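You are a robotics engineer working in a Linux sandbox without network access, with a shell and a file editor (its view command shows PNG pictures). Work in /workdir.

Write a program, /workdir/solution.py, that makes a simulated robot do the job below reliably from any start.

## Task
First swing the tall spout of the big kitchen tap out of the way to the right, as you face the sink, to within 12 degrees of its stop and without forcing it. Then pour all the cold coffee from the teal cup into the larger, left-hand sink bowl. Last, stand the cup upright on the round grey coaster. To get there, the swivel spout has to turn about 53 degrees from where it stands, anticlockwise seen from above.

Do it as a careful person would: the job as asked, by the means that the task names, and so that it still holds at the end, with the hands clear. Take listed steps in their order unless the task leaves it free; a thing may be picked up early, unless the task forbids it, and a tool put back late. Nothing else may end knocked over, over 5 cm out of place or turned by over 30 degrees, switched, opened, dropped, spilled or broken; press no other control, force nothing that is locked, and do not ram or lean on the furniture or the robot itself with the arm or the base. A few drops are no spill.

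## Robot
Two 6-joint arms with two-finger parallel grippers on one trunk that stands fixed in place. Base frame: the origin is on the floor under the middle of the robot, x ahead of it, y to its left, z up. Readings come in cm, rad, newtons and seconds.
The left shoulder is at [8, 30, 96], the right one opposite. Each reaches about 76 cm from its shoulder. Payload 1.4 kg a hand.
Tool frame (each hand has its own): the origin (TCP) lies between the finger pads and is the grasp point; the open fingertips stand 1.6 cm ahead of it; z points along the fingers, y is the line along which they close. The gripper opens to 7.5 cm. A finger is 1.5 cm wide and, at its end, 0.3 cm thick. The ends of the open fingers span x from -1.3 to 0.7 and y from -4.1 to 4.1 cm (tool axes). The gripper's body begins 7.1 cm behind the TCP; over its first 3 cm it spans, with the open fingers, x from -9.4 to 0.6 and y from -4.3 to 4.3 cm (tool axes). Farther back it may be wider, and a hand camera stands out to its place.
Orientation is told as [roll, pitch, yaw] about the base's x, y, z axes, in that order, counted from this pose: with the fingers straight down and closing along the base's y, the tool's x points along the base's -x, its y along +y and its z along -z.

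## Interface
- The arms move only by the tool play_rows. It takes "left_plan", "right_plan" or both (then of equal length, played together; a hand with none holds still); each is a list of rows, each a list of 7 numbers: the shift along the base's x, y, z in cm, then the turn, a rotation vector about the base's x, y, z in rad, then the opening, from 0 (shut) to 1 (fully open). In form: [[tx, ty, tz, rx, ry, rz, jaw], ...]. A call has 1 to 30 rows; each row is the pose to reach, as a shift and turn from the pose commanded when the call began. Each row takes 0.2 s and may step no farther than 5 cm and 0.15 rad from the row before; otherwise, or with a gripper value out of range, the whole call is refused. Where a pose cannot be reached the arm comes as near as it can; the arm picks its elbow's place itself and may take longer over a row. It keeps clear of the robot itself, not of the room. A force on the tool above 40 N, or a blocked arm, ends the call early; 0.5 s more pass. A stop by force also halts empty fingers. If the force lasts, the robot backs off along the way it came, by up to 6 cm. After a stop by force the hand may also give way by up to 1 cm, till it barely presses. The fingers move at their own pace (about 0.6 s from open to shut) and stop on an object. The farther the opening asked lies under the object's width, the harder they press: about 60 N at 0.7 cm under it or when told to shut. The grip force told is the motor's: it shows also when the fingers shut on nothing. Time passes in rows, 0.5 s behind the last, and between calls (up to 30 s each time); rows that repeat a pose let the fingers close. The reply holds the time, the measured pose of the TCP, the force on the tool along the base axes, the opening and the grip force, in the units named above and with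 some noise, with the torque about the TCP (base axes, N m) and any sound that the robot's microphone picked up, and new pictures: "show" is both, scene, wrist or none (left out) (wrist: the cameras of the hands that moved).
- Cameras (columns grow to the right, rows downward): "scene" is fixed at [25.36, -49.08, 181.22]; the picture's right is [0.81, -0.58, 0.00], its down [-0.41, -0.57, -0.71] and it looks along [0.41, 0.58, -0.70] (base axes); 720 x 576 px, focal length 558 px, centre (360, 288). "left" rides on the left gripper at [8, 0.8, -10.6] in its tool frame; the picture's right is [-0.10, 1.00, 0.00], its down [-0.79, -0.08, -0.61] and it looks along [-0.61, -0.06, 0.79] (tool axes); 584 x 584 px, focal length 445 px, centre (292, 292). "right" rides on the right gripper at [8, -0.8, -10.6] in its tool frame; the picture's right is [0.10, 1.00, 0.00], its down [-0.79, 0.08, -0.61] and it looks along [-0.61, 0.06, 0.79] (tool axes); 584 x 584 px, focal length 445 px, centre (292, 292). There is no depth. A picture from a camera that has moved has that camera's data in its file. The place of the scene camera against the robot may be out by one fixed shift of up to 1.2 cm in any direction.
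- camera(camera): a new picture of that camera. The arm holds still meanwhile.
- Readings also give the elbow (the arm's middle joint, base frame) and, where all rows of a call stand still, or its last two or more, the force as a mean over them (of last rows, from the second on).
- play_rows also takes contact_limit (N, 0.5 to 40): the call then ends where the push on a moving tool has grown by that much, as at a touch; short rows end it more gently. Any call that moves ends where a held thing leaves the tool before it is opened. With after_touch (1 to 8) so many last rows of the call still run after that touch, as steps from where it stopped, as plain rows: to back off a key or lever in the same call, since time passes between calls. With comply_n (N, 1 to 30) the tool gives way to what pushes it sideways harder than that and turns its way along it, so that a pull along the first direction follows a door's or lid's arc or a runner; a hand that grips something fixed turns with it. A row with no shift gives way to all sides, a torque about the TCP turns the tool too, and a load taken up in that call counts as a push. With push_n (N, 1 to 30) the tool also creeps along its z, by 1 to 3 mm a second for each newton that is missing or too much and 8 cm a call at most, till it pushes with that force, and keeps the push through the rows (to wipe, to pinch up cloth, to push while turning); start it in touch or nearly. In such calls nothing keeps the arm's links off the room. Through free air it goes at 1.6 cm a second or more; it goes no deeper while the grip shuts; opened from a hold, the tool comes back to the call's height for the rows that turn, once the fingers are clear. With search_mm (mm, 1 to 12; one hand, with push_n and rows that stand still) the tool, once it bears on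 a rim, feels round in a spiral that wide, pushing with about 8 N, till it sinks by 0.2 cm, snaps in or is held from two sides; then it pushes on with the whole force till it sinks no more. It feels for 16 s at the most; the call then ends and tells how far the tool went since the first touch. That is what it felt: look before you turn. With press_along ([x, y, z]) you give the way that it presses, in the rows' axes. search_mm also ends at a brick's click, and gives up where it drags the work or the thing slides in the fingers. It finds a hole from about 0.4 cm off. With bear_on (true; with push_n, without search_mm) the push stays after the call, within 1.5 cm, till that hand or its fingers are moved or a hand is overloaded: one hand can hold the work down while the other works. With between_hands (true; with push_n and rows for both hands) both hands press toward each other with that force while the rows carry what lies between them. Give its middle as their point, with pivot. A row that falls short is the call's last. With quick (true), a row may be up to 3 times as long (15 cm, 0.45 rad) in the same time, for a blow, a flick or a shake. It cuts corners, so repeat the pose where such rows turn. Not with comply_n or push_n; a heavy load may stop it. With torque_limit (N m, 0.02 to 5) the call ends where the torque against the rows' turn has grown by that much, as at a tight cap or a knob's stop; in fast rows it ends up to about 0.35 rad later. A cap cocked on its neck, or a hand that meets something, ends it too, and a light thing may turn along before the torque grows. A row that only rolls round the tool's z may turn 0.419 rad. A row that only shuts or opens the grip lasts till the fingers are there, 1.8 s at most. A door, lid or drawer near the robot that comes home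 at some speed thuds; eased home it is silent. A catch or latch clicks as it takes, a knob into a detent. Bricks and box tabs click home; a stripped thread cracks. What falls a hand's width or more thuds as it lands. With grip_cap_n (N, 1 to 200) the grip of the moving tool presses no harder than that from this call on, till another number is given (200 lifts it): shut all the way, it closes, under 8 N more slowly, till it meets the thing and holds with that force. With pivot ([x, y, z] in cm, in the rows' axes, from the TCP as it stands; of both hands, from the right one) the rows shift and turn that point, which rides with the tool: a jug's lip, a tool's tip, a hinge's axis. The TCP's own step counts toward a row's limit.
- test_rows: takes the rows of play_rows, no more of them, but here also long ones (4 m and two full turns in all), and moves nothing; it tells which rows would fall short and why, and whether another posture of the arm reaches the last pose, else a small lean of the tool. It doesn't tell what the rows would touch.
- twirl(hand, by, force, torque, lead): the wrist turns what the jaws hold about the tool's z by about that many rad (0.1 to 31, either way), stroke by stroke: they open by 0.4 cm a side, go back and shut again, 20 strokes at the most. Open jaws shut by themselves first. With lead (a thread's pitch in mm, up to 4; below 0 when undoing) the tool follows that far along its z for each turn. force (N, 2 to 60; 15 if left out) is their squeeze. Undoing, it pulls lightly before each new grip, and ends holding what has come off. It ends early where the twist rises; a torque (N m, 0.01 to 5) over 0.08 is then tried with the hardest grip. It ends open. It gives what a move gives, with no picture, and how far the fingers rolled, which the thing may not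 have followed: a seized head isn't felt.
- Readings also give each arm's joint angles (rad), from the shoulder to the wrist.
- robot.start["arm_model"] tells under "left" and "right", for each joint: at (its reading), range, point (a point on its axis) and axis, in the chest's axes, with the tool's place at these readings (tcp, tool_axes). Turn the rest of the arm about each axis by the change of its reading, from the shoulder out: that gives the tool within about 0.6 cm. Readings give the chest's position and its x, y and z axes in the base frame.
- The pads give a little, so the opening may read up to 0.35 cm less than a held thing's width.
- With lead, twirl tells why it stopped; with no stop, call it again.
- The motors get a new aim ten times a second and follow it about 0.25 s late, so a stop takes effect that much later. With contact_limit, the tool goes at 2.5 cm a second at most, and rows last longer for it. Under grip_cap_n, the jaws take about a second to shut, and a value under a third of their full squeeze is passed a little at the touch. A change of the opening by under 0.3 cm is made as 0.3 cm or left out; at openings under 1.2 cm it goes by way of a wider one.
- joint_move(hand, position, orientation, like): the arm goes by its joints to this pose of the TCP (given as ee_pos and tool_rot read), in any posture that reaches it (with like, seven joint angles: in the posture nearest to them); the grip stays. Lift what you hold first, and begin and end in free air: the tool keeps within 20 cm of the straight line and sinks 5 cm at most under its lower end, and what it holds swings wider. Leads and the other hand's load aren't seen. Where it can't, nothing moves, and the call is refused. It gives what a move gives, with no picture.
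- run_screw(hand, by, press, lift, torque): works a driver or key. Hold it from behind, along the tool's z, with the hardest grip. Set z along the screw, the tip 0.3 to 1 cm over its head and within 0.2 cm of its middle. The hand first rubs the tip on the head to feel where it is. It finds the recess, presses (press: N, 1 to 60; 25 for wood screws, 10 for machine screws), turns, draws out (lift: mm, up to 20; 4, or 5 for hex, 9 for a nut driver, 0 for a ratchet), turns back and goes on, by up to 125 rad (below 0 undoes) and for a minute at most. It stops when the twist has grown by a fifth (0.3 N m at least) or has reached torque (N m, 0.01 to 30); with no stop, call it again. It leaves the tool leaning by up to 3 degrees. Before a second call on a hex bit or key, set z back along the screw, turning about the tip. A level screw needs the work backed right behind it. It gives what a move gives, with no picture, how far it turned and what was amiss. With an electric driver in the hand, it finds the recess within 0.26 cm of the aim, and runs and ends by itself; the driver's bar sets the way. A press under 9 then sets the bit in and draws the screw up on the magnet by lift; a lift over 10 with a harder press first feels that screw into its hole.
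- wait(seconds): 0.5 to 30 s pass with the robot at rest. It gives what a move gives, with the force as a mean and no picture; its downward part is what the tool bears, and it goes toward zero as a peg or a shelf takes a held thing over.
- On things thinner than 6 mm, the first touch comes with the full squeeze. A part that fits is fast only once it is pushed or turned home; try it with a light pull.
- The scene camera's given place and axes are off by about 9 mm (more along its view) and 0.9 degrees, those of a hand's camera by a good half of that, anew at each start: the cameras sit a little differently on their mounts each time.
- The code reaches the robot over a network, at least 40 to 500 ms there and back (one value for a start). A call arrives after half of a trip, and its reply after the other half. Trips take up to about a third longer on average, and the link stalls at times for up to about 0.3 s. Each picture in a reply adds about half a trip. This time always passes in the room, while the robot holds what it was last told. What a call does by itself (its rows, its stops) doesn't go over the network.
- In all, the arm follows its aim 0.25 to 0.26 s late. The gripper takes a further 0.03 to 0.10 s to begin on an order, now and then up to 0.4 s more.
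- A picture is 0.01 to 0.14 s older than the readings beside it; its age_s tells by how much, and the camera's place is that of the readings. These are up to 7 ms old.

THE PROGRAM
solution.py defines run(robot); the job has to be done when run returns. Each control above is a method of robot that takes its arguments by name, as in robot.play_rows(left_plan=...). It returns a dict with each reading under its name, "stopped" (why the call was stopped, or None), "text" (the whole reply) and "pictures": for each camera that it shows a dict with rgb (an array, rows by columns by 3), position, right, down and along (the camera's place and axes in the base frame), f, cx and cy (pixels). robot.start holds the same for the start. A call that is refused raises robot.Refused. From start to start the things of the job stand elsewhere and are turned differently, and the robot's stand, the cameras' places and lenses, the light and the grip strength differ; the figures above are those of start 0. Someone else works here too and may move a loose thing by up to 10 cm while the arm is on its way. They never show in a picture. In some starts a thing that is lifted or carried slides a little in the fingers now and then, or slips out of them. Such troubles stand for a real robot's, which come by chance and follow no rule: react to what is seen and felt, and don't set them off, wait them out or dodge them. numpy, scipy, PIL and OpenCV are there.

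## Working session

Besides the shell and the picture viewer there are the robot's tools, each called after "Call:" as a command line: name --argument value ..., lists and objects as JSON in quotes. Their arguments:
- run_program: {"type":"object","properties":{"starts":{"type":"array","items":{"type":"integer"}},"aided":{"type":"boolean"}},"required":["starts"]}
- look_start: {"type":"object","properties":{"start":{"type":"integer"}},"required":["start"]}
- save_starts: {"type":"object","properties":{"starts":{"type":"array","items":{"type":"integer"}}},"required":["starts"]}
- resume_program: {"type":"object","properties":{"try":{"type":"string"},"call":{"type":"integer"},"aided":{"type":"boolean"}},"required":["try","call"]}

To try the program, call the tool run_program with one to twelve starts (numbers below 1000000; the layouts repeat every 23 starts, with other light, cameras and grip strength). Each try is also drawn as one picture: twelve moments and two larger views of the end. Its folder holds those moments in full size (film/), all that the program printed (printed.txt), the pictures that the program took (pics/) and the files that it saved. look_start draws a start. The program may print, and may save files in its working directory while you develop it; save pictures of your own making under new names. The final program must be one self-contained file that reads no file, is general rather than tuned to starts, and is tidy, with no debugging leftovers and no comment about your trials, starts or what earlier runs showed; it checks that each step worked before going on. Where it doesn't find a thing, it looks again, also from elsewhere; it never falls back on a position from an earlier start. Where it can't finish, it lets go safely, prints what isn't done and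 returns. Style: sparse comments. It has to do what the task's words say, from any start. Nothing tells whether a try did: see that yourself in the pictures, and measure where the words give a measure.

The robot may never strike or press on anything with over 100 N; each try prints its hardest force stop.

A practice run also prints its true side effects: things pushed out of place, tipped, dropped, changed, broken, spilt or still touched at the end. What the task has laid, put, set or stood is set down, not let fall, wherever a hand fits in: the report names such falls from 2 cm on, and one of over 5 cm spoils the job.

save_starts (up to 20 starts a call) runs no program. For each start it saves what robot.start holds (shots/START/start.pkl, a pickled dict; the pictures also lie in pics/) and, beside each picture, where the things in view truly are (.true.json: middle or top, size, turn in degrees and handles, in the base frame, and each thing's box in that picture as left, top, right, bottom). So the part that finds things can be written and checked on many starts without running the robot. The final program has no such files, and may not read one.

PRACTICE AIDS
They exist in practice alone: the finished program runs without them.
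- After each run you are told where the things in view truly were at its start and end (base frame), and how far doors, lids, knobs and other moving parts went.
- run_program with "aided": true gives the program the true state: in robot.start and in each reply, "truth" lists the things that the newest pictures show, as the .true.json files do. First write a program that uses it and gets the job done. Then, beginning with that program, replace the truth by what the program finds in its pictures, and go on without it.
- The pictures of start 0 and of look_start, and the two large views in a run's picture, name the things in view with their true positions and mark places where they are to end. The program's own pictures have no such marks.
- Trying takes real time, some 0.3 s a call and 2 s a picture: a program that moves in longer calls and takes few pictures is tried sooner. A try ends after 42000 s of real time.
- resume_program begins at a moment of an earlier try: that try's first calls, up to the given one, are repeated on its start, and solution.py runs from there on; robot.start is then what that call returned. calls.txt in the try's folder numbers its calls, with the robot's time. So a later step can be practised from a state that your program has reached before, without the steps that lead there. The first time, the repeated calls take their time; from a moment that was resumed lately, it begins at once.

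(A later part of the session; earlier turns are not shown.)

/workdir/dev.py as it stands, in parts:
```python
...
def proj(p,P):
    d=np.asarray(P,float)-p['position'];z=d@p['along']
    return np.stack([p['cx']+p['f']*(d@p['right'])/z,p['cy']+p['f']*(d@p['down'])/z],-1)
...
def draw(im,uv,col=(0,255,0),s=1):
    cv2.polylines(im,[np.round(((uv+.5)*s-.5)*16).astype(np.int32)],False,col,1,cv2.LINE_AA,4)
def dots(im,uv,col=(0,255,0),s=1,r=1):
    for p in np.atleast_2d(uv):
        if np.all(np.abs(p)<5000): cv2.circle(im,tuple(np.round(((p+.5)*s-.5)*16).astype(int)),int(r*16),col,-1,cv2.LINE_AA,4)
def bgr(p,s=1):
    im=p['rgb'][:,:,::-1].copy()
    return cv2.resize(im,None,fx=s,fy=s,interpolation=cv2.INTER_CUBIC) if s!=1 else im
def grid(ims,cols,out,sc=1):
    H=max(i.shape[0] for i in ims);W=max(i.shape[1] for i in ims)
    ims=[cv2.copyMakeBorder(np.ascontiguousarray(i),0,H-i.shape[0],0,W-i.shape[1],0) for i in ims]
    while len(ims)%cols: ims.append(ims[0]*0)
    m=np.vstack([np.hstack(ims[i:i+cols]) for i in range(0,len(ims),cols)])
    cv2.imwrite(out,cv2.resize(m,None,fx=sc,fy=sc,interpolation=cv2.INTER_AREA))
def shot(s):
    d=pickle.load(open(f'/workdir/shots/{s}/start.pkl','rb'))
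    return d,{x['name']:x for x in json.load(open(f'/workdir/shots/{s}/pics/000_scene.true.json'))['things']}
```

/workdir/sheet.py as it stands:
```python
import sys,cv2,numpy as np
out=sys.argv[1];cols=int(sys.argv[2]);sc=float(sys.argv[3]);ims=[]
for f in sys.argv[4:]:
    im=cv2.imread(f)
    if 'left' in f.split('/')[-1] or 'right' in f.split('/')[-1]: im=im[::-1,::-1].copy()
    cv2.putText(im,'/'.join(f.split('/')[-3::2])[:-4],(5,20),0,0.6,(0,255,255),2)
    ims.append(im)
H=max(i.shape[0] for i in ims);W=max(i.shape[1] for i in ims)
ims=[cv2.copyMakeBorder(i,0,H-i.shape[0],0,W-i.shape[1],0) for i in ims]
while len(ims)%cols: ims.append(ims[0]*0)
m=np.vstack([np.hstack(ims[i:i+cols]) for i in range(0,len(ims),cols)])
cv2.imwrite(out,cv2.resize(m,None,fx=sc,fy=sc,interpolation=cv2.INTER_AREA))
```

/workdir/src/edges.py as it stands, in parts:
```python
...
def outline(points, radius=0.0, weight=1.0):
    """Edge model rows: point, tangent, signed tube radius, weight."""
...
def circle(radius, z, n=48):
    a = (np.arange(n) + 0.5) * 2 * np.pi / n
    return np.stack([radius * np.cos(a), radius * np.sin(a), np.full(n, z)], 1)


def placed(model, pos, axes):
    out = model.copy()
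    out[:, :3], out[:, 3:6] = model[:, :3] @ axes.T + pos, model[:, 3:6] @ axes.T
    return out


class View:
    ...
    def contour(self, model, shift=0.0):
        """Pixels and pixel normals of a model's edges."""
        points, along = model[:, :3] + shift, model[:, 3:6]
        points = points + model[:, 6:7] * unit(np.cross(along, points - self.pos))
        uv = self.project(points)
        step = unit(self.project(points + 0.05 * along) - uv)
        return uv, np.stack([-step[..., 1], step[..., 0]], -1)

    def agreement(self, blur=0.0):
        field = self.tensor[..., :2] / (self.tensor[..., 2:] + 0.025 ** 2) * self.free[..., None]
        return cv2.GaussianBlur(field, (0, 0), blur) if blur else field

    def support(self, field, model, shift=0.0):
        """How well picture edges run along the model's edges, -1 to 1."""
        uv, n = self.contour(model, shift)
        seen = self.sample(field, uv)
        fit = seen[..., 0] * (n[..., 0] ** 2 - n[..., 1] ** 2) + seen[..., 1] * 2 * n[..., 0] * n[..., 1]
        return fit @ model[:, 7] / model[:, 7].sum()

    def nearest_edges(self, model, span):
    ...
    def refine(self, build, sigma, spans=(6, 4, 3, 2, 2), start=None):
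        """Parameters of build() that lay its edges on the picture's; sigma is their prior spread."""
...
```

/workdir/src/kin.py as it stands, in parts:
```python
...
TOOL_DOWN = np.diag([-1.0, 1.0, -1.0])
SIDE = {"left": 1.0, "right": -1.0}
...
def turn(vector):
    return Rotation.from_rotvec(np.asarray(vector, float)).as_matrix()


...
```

View /workdir/v/a.png

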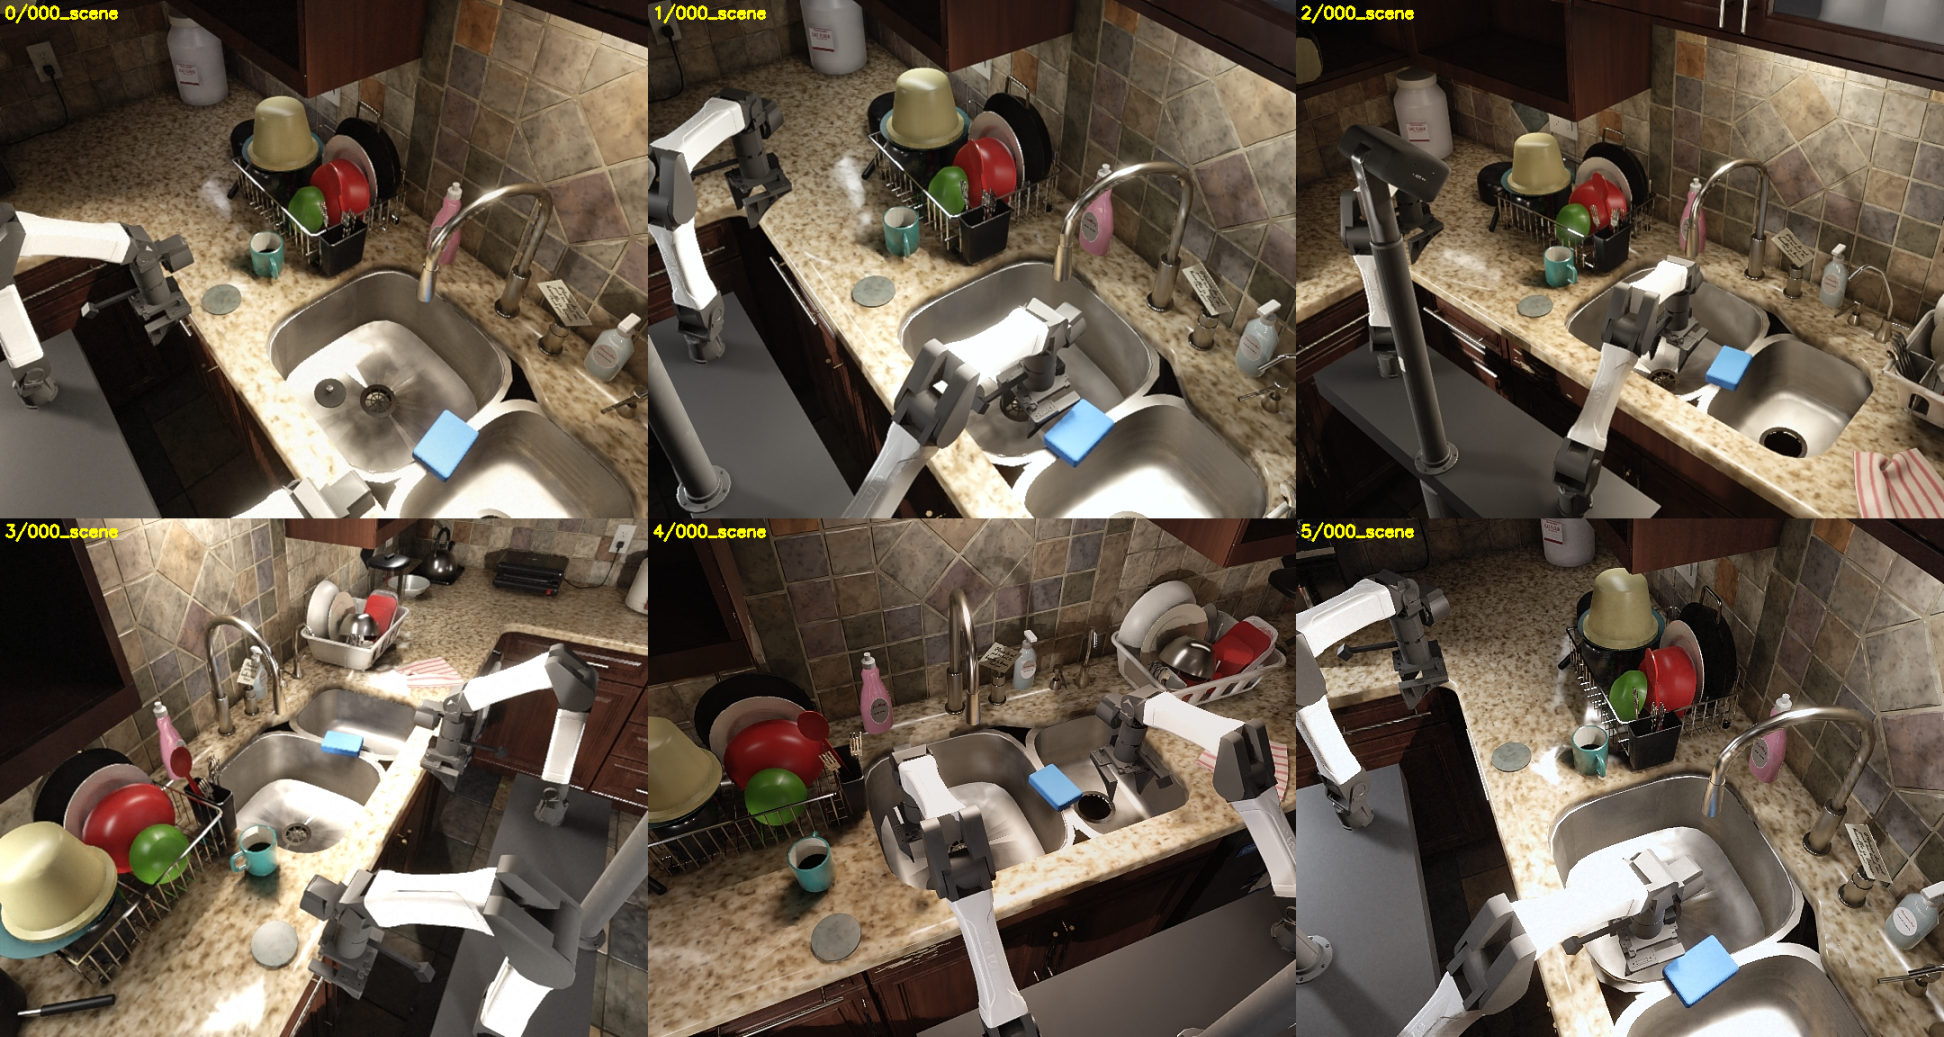

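```bash
cd /workdir/runs/004_start0/pics && python /workdir/sheet.py /workdir/v/a.png 5 0.66 001_left.png 001_right.png 002_right.png 003_right.png 004_right.png 010_right.png 012_right.png 014_left.png 016_left.png 017_left.png 018_left.png 020_left.png 025_left.png 029_left.png 036_left.png
```

```text
(no output)
```

View /workdir/v/a.png

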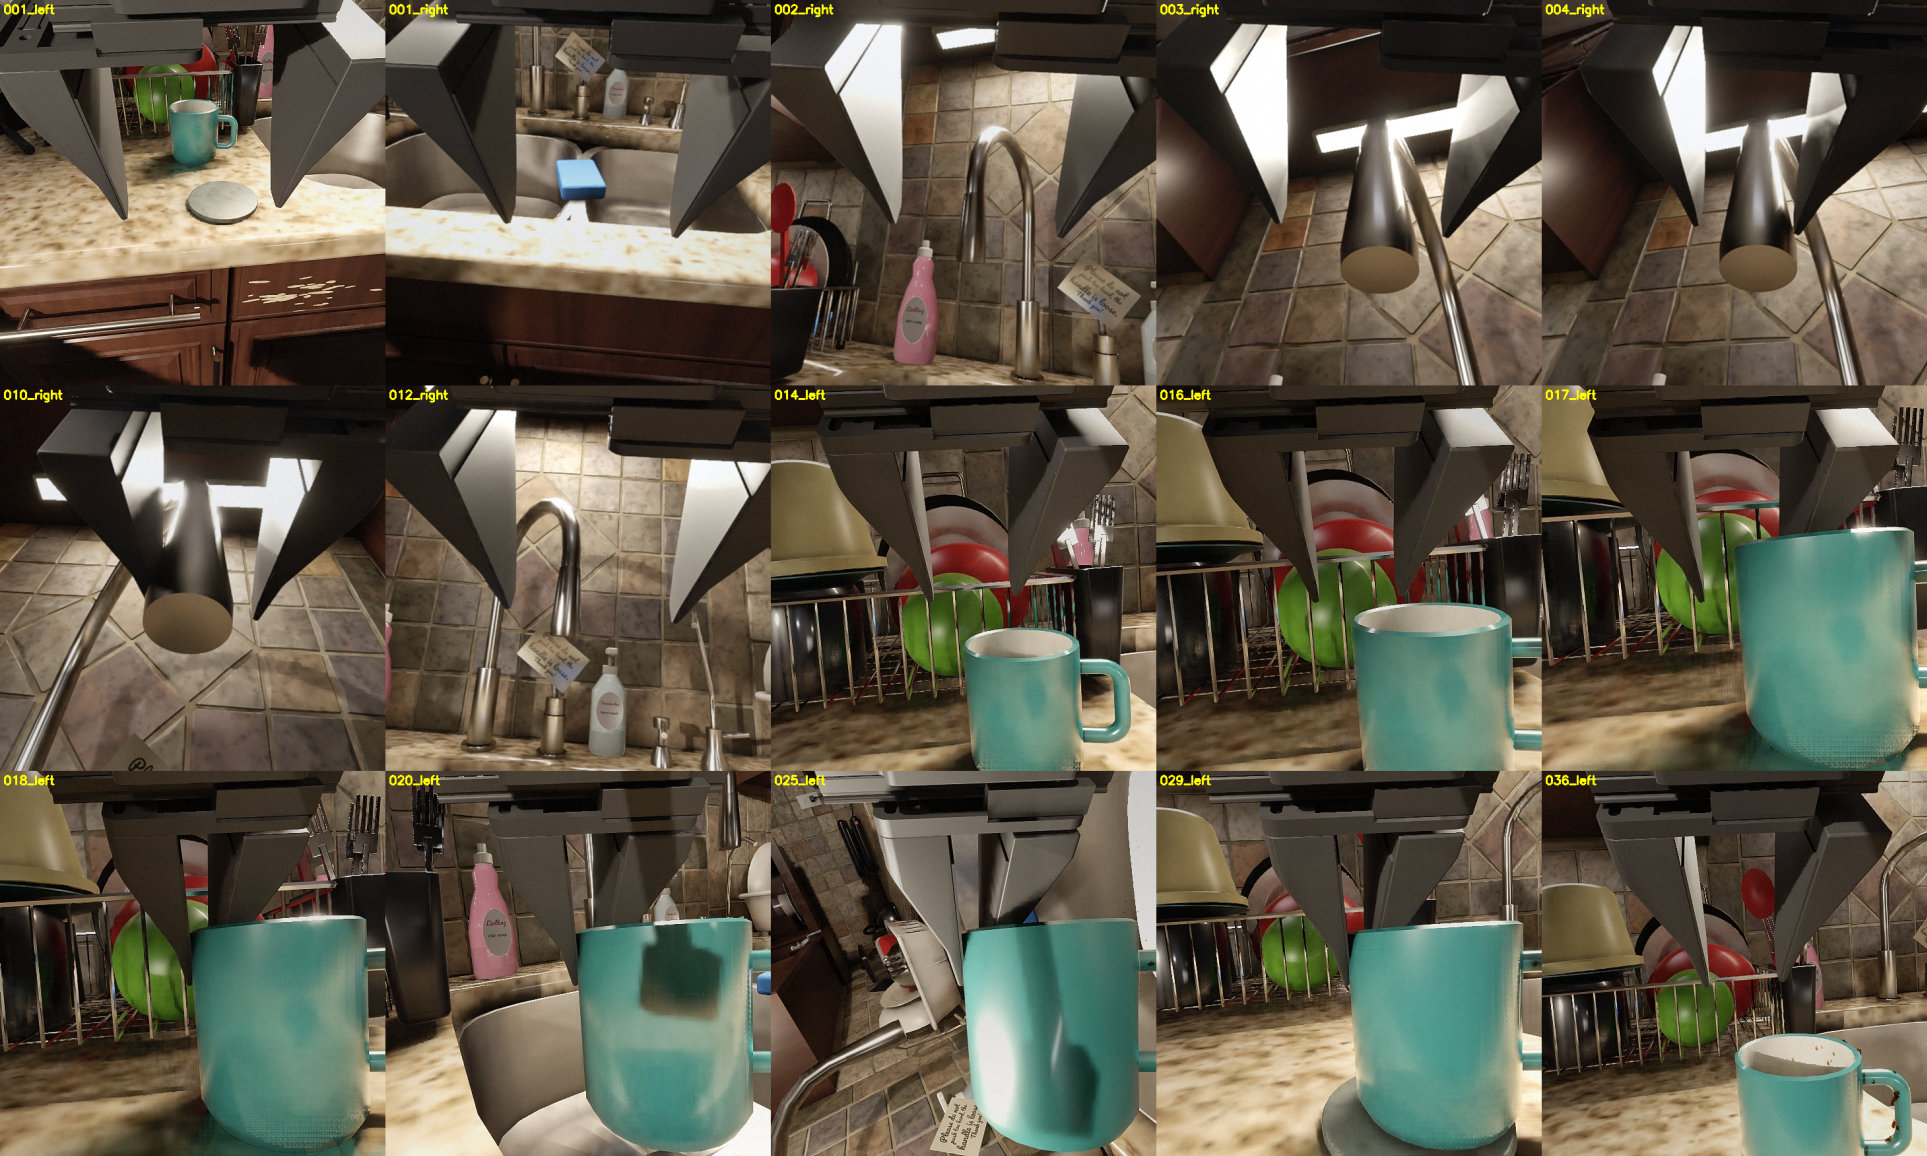

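```bash
cd /workdir && cat > t8.py <<'E'
from dev import *
import os
ims=[]
for hand in ('left','right'):
  acc=[]
  for s in sorted(int(x) for x in os.listdir('shots')):
    d,T=shot(s);p=d['pictures'][hand]
    pos=np.array(d[hand+'_ee_pos']);R=Rotation.from_euler('xyz',d[hand+'_tool_rot']).as_matrix()@TOOL_DOWN
    if s<12: print(s,hand,R.T@(p['position']-pos),R.T@p['along'],p['f'],p['cx'],p['rgb'].shape,d[hand+'_gripper_width'],pos)
    if s in (0,1,2,3,4,5,6,7,8,9) and hand=='left':
      im=bgr(p)
      for y in (-3.75,3.75):
        for x in (-.6,.6):
          dots(im,proj(p,pos+R@[x,y,1.6]),r=2)
        draw(im,proj(p,np.array([pos+R@[.6,y,z] for z in (1.6,-5)])))
      ims.append(im[::-1,::-1][:400])
grid(ims,4,'v/a.png',.8)
E
python t8.py
```

```text
0 left [  8.03   0.79 -10.65] [-0.61 -0.06  0.79] 444.9 292.0 (584, 584, 3) 7.5 [30.62 30.21 88.47]
1 left [  7.89   0.84 -10.64] [-0.61 -0.06  0.79] 444.9 292.0 (584, 584, 3) 7.5 [ 23.69  46.29 103.45]
2 left [  8.     0.85 -10.65] [-0.61 -0.06  0.79] 444.9 292.0 (584, 584, 3) 7.52 [ 23.71  46.29 103.45]
3 left [  8.     0.76 -10.64] [-0.61 -0.06  0.79] 444.9 292.0 (584, 584, 3) 7.5 [30.55 30.08 88.62]
4 left [  8.01   0.82 -10.64] [-0.61 -0.06  0.79] 444.9 292.0 (584, 584, 3) 7.5 [49.75 29.76 87.41]
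5 left [  7.93   0.83 -10.64] [-0.61 -0.06  0.79] 444.9 292.0 (584, 584, 3) 7.5 [ 23.68  46.34 103.46]
6 left [  8.03   0.78 -10.65] [-0.61 -0.06  0.79] 444.9 292.0 (584, 584, 3) 7.5 [ 23.67  46.32 103.49]
7 left [  7.98   0.82 -10.64] [-0.61 -0.06  0.79] 444.9 292.0 (584, 584, 3) 7.51 [30.68 30.21 88.56]
8 left [  7.91   0.77 -10.65] [-0.61 -0.06  0.79] 444.9 292.0 (584, 584, 3) 7.5 [ 23.82  46.19 103.44]
9 left [  7.87   0.83 -10.69] [-0.61 -0.06  0.79] 444.9 292.0 (584, 584, 3) 7.49 [30.66 30.21 88.52]
11 left [  7.91   0.76 -10.67] [-0.61 -0.06  0.79] 444.9 292.0 (584, 584, 3) 7.5 [49.69 30.21 87.2 ]
0 right [  7.95  -0.79 -10.67] [-0.61  0.06  0.79] 444.9 292.0 (584, 584, 3) 7.5 [ 30.39 -30.    88.44]
1 right [  7.95  -0.8  -10.68] [-0.61  0.06  0.79] 444.9 292.0 (584, 584, 3) 7.5 [ 48.33 -19.52  87.76]
2 right [  7.98  -0.81 -10.64] [-0.61  0.06  0.79] 444.9 292.0 (584, 584, 3) 7.52 [ 48.51 -19.66  87.55]
3 right [  7.93  -0.78 -10.65] [-0.61  0.06  0.79] 444.9 292.0 (584, 584, 3) 7.5 [ 30.65 -30.    88.42]
4 right [  7.94  -0.85 -10.64] [-0.61  0.06  0.79] 444.9 292.0 (584, 584, 3) 7.5 [ 48.49 -19.6   87.31]
5 right [  8.    -0.76 -10.64] [-0.61  0.06  0.79] 444.9 292.0 (584, 584, 3) 7.5 [ 48.53 -19.9   87.8 ]
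6 right [  7.94  -0.81 -10.67] [-0.61  0.06  0.79] 444.9 292.0 (584, 584, 3) 7.5 [ 48.61 -19.97  87.84]
7 right [  7.95  -0.82 -10.66] [-0.61  0.06  0.79] 444.9 292.0 (584, 584, 3) 7.51 [ 30.75 -30.25  88.44]
8 right [  8.    -0.77 -10.62] [-0.61  0.06  0.79] 444.9 292.0 (584, 584, 3) 7.5 [ 48.5  -19.77  87.98]
9 right [  7.98  -0.77 -10.69] [-0.61  0.06  0.79] 444.9 292.0 (584, 584, 3) 7.49 [ 30.59 -30.26  88.44]
11 right [  7.93  -0.77 -10.69] [-0.61  0.06  0.79] 444.9 292.0 (584, 584, 3) 7.5 [ 48.43 -19.8   87.3 ]
```

View /workdir/v/a.png

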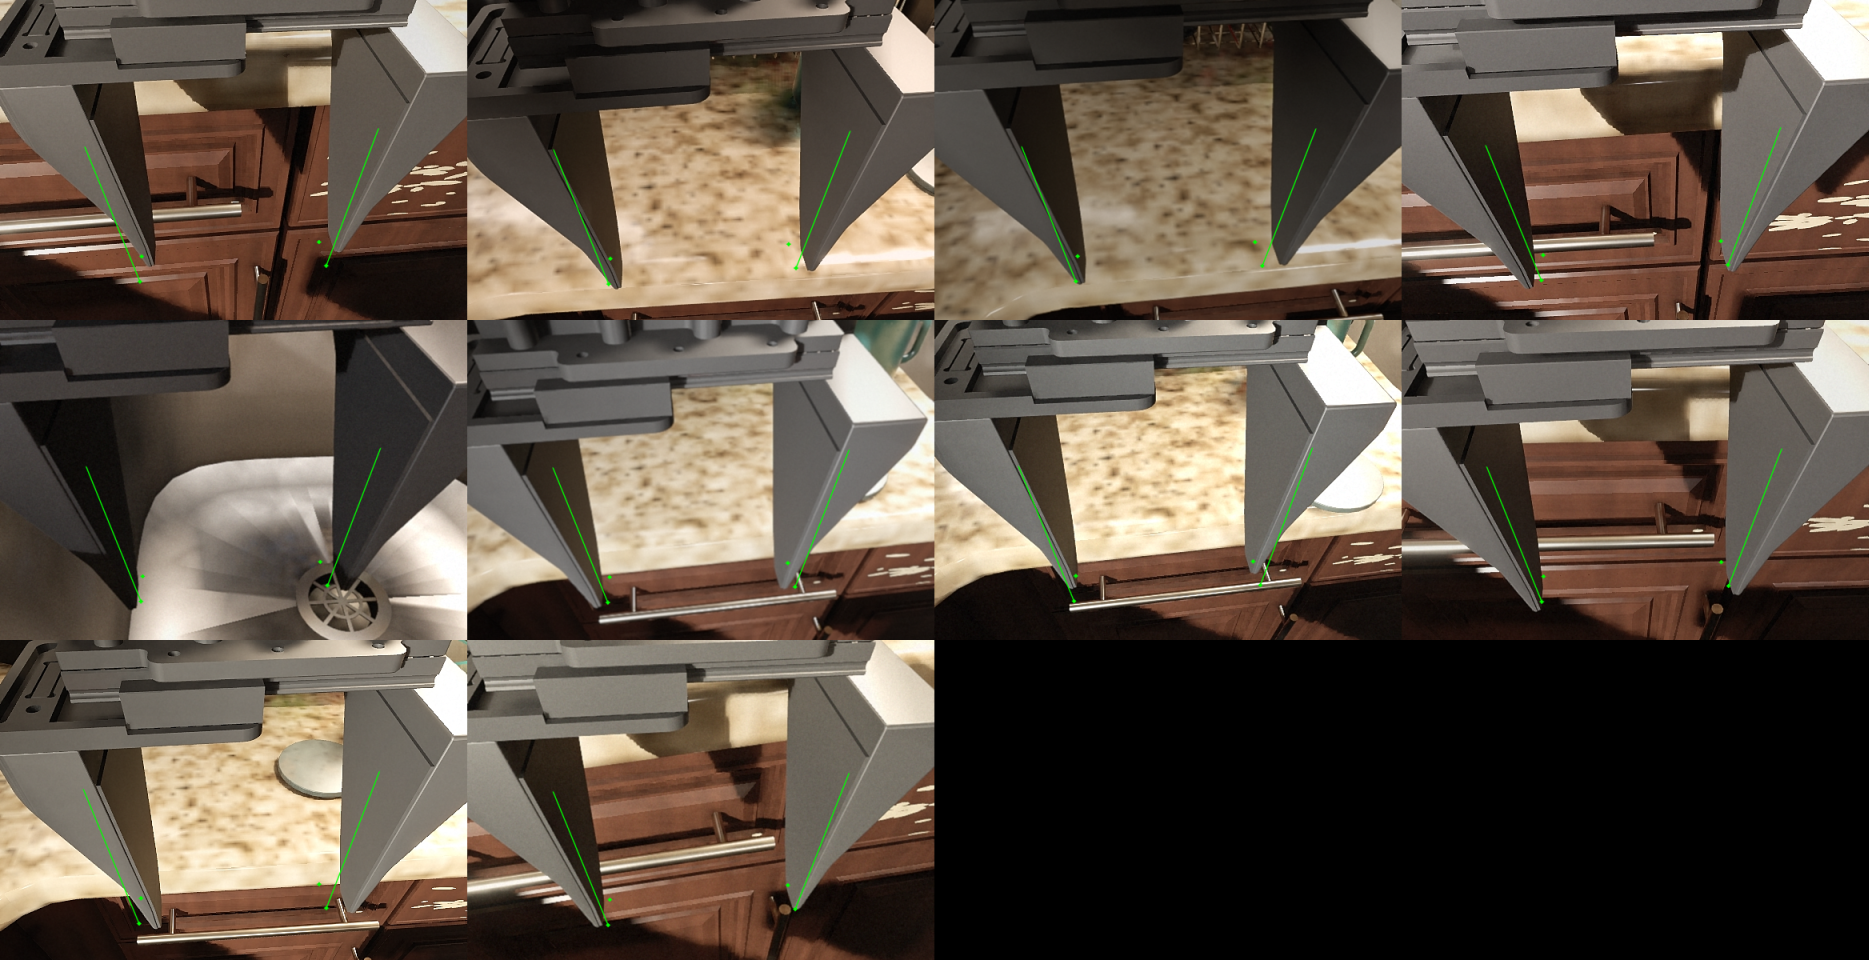

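```bash
cd /workdir && cat > t9.py <<'E'
from dev import *
ims=[]
for s,hand in ((6,'left'),(9,'right')):
    d,T=shot(s);p=d['pictures'][hand]
    im=bgr(p,2)[::-1,::-1][:760].copy()
    im=(255*(im/255.)**.7).astype(np.uint8)
    for a in range(0,584,50):
        cv2.putText(im,str(a),(a*2,750),0,.5,(0,255,255))
        cv2.putText(im,str(a),(0,a*2),0,.5,(0,255,255))
        for b in range(0,400,50): cv2.circle(im,(a*2,b*2),2,(0,255,0),-1)
    ims.append(im)
grid(ims,1,'v/a.png')
E
python t9.py
```

```text
(no output)
```

View /workdir/v/a.png

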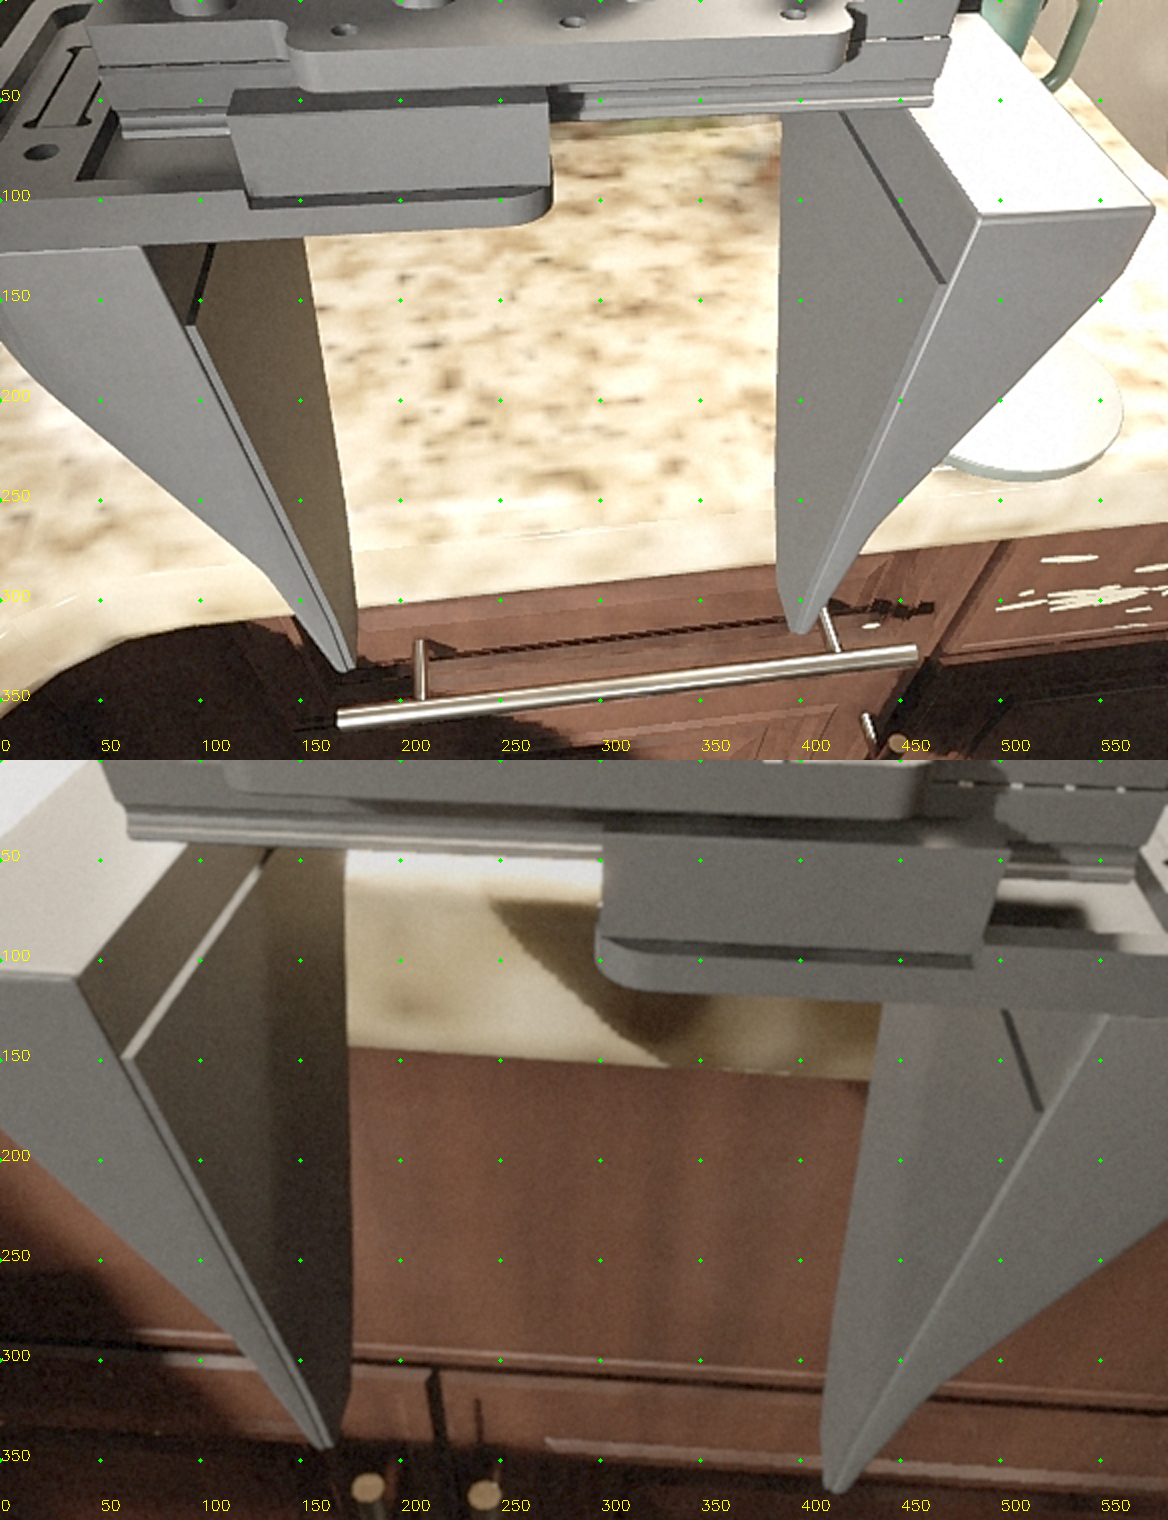

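```bash
cd /workdir && cat > cal3.py <<'E'
from dev import *
exec(open('src/edges.py').read())
import os
from scipy.optimize import minimize
def toolview(d,hand):
    v=View(d['pictures'][hand])
    pos=np.array(d[hand+'_ee_pos']);R=Rotation.from_euler('xyz',d[hand+'_tool_rot']).as_matrix()@TOOL_DOWN
    v.axes=v.axes@R; v.pos=np.array([8,.8*SIDE[hand],-10.65]); return v
def seg(a,b,n): 
    t=((np.arange(n)+.5)/n)[:,None]; return outline(np.array(a)*(1-t)+np.array(b)*t)
def hand_model(p,hand,w=7.5):
    x0,y0,y1,z1,y2,xa,xb,zs,zr,ye,yi=p
    out=[]
    for s in (1,-1):
        f=lambda x,y,z:[x,s*(w/2+y),z]
        out+=[seg(f(x0,y0,1.6),f(x0,y1,z1),6),seg(f(x0,y1,z1),f(x0,y2,-4),12),seg(f(xa,0,1.4),f(xb,0,-2.4),14),seg(f(x0,yi,1.4),f(x0,yi,-4.5),12),seg(f(xa,0,1.4),f(x0,0,1.6),2)]
    s=SIDE[hand]
    out+=[seg([.6,s*(w/2-ye),zs],[.6,s*(w/2-.8),zs],8),seg([-1,-s*0,zr],[-1,-s*2.4,zr],6)]
    return np.vstack(out)
if __name__=='__main__':
  d,T=shot(6);v=toolview(d,'left')
  def back(u,w,axis,val):
    r=v.axes.T@np.r_[(np.array([583-u,583-w])-v.centre)/v.f,1];return v.pos+r*(val-v.pos[axis])/r[axis]
  for n,a in dict(tipL=(175,336,0,.6),tipR=(397,317,0,.6),kinkL=(133,285,0,.6),kinkR=(441,258,0,.6),oL=(20,190,0,.6),oR=(550,148,0,.6),iL=(95,163,0,.6),iR=(472,142,0,.6),bar=(200,116,0,.6),bar2=(265,111,0,.6),rail=(330,60,0,-1),sL=(152,120,1,3.75),sL2=(179,300,1,3.75),sR=(390,60,1,-3.75),sR2=(388,285,1,-3.75)).items(): print(n,back(*a))
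E
python cal3.py
```

```text
tipL [0.6  3.57 0.67]
tipR [ 0.6  -3.19  0.65]
kinkL [ 0.6   4.1  -1.84]
kinkR [ 0.6  -3.87 -1.98]
oL [ 0.6   5.41 -4.98]
oR [ 0.6 -5.3 -5.2]
iL [ 0.6   3.8  -5.49]
iR [ 0.6  -3.55 -5.46]
bar [ 0.6   1.69 -6.33]
bar2 [ 0.6   0.54 -6.36]
rail [-1.   -0.87 -6.44]
sL [-4.58  3.75 -3.26]
sL2 [-1.48  3.75  1.63]
sR [-6.1  -3.75 -3.97]
sR2 [-1.83 -3.75  2.18]
```

```bash
cd /workdir && cat > cal4.py <<'E'
from cal3 import *
keys=[(s,h) for s in sorted(int(x) for x in os.listdir('shots')) for h in SIDE]
V={k:toolview(shot(k[0])[0],k[1]) for k in keys}
F={k:V[k].agreement(.7) for k in keys}
for v in V.values(): v.rgb=v.rgb.astype(np.uint8)
p=np.array([.6,.25,.6,-1.2,1.7,-.8,-4.4,-5.7,-5.8,3,.05])
def mv(m,cam): return lambda x: placed(m,cam-turn(x[:3])@cam+x[3:6],turn(x[:3]))
g=np.arange(-1.4,1.41,.14);G=np.stack(np.meshgrid(g,g,np.arange(-1.6,1.61,.32)),-1).reshape(-1,3)
X={}
for it in range(5):
    sc=[]
    for k in keys:
        v=V[k];m=hand_model(p,k[1]);b=mv(m,v.pos)
        if it in (0,2,4):
            S=G@v.axes;s=v.support(v.agreement(3),m,S[:,None]);X[k]=np.r_[0,0,0,S[s.argmax()]]
        X[k]=v.refine(b,[.009]*3+[.5]*3,spans=(8,6,4,3,2),start=X[k]);sc.append(v.support(F[k],b(X[k])))
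    A=np.array([X[k] for k in keys]);print('mean',np.degrees(A[:,:3].mean(0)),A[:,3:].mean(0),'sd',np.degrees(A[:,:3].std(0)),A[:,3:].std(0),'score',np.percentile(sc,[0,10,50,100]))
    def cost(p): return -np.mean([V[k].support(F[k],mv(hand_model(p,k[1]),V[k].pos)(X[k])) for k in keys[::1][it%2::3]])
    s=np.array([0,.1,.1,.3,.2,.2,.3,.2,.2,0,.05])
    r=minimize(lambda z:cost(p+z*s),np.zeros(len(p)),method='Powell',options=dict(maxiter=2,xtol=.05),bounds=[(-2,2)]*len(p))
    p=p+r.x*s;print(r.fun,p)
ims=[]
for i in list(np.argsort(sc)[:6])+[0,1,8,9,12,13]:
    k=keys[i];v=V[k];im=v.rgb[:,:,::-1].copy();dots(im,v.contour(mv(hand_model(p,k[1]),v.pos)(X[k]))[0],r=1.5);ims.append(im[::-1,::-1][:400])
grid(ims,4,'v/a.png',.8)
pickle.dump(X,open('mount.pkl','wb'))
E
time python cal4.py
```

```text
mean [ 0.14 -0.13 -0.05] [ 0.42 -0.05 -0.43] sd [0.22 0.1  0.15] [0.42 0.32 0.52] score [0.38 0.44 0.55 0.68]
-0.6302873801913124 [ 0.6   0.09  0.56 -1.21  1.73 -1.19 -3.94 -5.7  -5.86  3.    0.07]
mean [ 0.14 -0.04 -0.06] [ 0.42 -0.06 -0.44] sd [0.29 0.14 0.16] [0.42 0.32 0.52] score [0.38 0.47 0.66 0.78]
-0.6344020222368855 [ 0.6   0.07  0.55 -1.21  1.73 -1.29 -3.88 -5.71 -5.86  3.    0.07]
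mean [ 0.02  0.03 -0.02] [ 0.39 -0.06 -0.39] sd [0.25 0.16 0.14] [0.42 0.32 0.45] score [0.4  0.56 0.68 0.78]
-0.682958211818838 [ 0.6   0.08  0.54 -1.21  1.71 -1.28 -3.85 -5.7  -6.04  3.    0.07]
mean [ 0.04  0.03 -0.03] [ 0.39 -0.06 -0.35] sd [0.27 0.13 0.15] [0.42 0.32 0.44] score [0.4  0.58 0.69 0.78]
-0.6566109891891294 [ 0.6   0.06  0.53 -1.21  1.71 -1.28 -3.85 -5.71 -6.25  3.    0.08]
mean [ 0.05  0.01 -0.02] [ 0.42 -0.05 -0.41] sd [0.28 0.16 0.14] [0.42 0.32 0.45] score [0.39 0.58 0.67 0.79]
-0.6756119692735058 [ 0.6   0.06  0.53 -1.2   1.7  -1.36 -3.94 -5.7  -6.27  3.    0.06]
real	0m42.335s
user	1m1.840s
sys	0m3.483s
```

View /workdir/v/a.png

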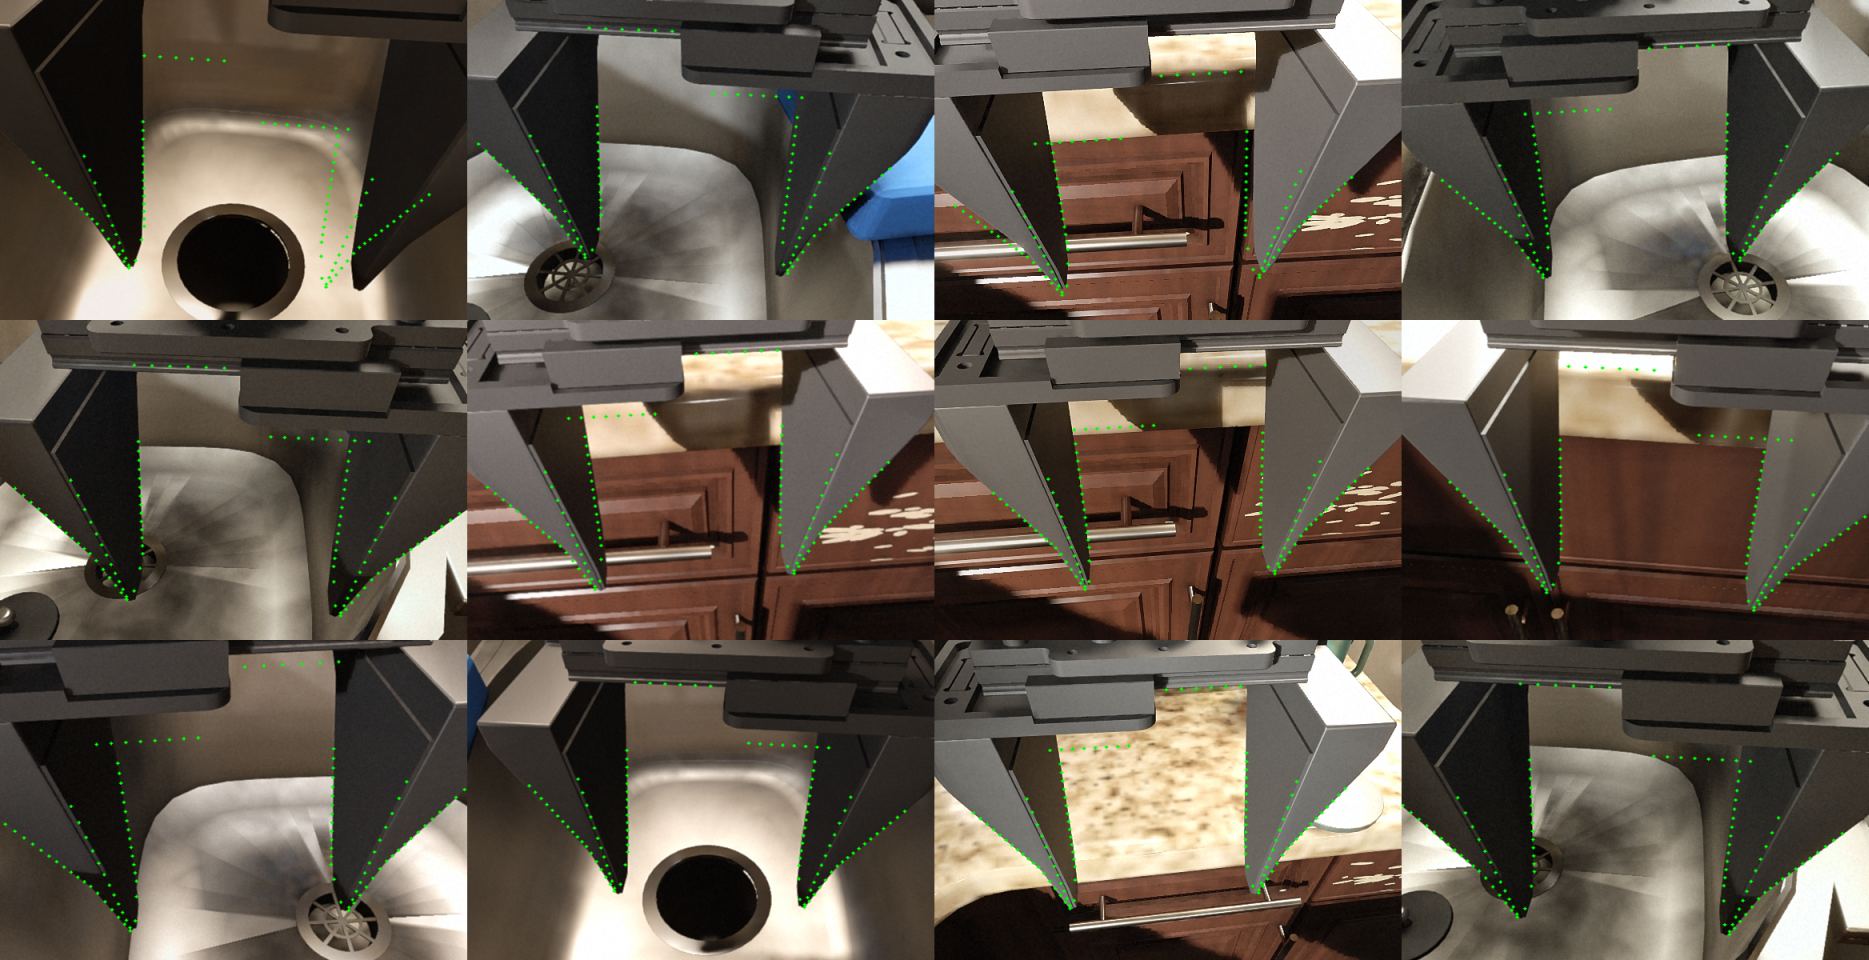

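```bash
cd /workdir && cat > cal4.py <<'E'
from cal3 import *
def hand_model(p,hand,w=7.5):
    x0,y0,y1,z1,y2,xa,xb,zs,zr,gap,yi,zt=p
    out=[]
    for s in (1,-1):
        f=lambda x,y,z:[x,s*(w/2+y),z]
        out+=[seg(f(x0,y0,zt),f(x0,y1,z1),6),seg(f(x0,y1,z1),f(x0,y2,-4),12),seg(f(xa,gap,1.4),f(xb,gap,-2.8),14),seg(f(x0,yi,1.4),f(x0,yi,-4.5),8),seg(f(-.6,gap,zt),f(x0,gap,zt),2)]
    s=SIDE[hand]
    out+=[seg([x0,s*(w/2-2.8),zs],[x0,s*(w/2-.6),zs],10),seg([-1,-s*0,zr],[-1,-s*2.4,zr],8)]
    return np.vstack(out)
keys=[(s,h) for s in sorted(int(x) for x in os.listdir('shots')) for h in SIDE]
V={k:toolview(shot(k[0])[0],k[1]) for k in keys}
F={k:V[k].agreement(.7) for k in keys}
for v in V.values(): v.rgb=v.rgb.astype(np.uint8)
p=np.array([.6,.22,.7,-.9,1.75,-1.5,-4.9,-6.05,-5.95,.15,.2,1.6])
def mv(m,cam): return lambda x: placed(m,cam-turn(x[:3])@cam+x[3:6],turn(x[:3]))
g=np.arange(-1.4,1.41,.1);G=np.stack(np.meshgrid(g,g,np.arange(-1.8,1.81,.3)),-1).reshape(-1,3)
X={}
for it in range(8):
    sc=[]
    for k in keys:
        v=V[k];m=hand_model(p,k[1]);b=mv(m,v.pos)
        if it in (0,2,4,7):
            S=G@v.axes;s=v.support(v.agreement(2.5),m,S[:,None]);X[k]=np.r_[0,0,0,S[s.argmax()]]
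        X[k]=v.refine(b,[.009]*3+[.5]*3,spans=(8,6,4,3,2),start=X[k]);sc.append(v.support(F[k],b(X[k])))
    A=np.array([X[k] for k in keys]);print('mean',np.degrees(A[:,:3].mean(0)),A[:,3:].mean(0),'sd',np.degrees(A[:,:3].std(0)),A[:,3:].std(0),'score',np.percentile(sc,[0,10,50,100]))
    if it==7: break
    good=[k for k,s in zip(keys,sc) if s>np.percentile(sc,15)]
    # least squares on the shape, with the mean mount error removed
    tg={k:V[k].nearest_edges(mv(hand_model(p,k[1]),V[k].pos)(X[k]),12 if it<3 else 4) for k in good}
    mean=A.mean(0)*[1,1,1,1,0,1]
    def res(p): return np.concatenate([((V[k].contour(mv(hand_model(p,k[1]),V[k].pos)(X[k]-mean))[0]-tg[k][0])*tg[k][1]).sum(1)*tg[k][2] for k in good]+[[(p[0]-.6)*100]])
    from scipy.optimize import least_squares
    p=least_squares(res,p,loss='soft_l1',max_nfev=12,diff_step=1e-3).x;print(p)
    for k in keys: X[k]=X[k]-mean
ims=[]
for i in list(np.argsort(sc)[:6])+[0,1,8,9,12,13]:
    k=keys[i];v=V[k];im=v.rgb[:,:,::-1].copy();dots(im,v.contour(mv(hand_model(p,k[1]),v.pos)(X[k]))[0],r=1.5);ims.append(im[::-1,::-1][:400])
grid(ims,4,'v/a.png',.8)
pickle.dump(X,open('mount.pkl','wb'))
E
time python cal4.py
```

```text
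mean [ 0.02 -0.05  0.01] [ 0.23 -0.06 -0.46] sd [0.21 0.14 0.15] [0.44 0.33 0.52] score [0.38 0.51 0.62 0.72]
[ 0.8   0.2   0.7  -1.42  1.8  -0.92 -3.68 -6.51 -6.32  0.07  0.2   1.39]
mean [ 0.03  0.08 -0.02] [-0.01 -0.06 -0.01] sd [0.28 0.19 0.18] [0.44 0.33 0.51] score [0.34 0.58 0.75 0.85]
[ 0.81  0.16  0.69 -1.4   1.78 -0.83 -3.73 -6.52 -6.33  0.05  0.19  1.57]
mean [ 0.08 -0.02 -0.02] [ 0.06 -0.06 -0.16] sd [0.26 0.21 0.17] [0.45 0.34 0.49] score [0.54 0.62 0.72 0.85]
[ 0.88  0.15  0.66 -1.52  1.7  -0.49 -3.42 -6.69 -6.46 -0.01  0.17  1.32]
mean [ 0.07 -0.01 -0.01] [ 0.   -0.06 -0.  ] sd [0.23 0.17 0.17] [0.45 0.33 0.49] score [0.62 0.67 0.73 0.85]
[ 0.88  0.14  0.66 -1.48  1.7  -0.51 -3.49 -6.69 -6.47 -0.01  0.17  1.35]
mean [ 0.02 -0.03  0.01] [ 0.04 -0.06 -0.11] sd [0.27 0.19 0.17] [0.44 0.33 0.51] score [0.62 0.67 0.75 0.86]
[ 0.91  0.14  0.63 -1.5   1.67 -0.4  -3.37 -6.8  -6.56 -0.03  0.17  1.27]
mean [ 0.01 -0.    0.01] [ 0.   -0.06  0.  ] sd [0.23 0.21 0.14] [0.45 0.33 0.51] score [0.55 0.71 0.79 0.87]
[ 0.9   0.13  0.62 -1.45  1.68 -0.44 -3.42 -6.79 -6.56 -0.04  0.17  1.34]
mean [0. 0. 0.] [-0.   -0.06  0.  ] sd [0.23 0.22 0.14] [0.45 0.34 0.52] score [0.52 0.69 0.8  0.88]
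[ 0.89  0.12  0.62 -1.43  1.69 -0.46 -3.45 -6.79 -6.56 -0.04  0.17  1.38]
mean [ 0.01  0.01 -0.01] [ 0.03 -0.06 -0.1 ] sd [0.23 0.18 0.15] [0.45 0.33 0.51] score [0.68 0.74 0.8  0.89]
real	1m30.697s
user	1m57.055s
sys	0m6.807s
```

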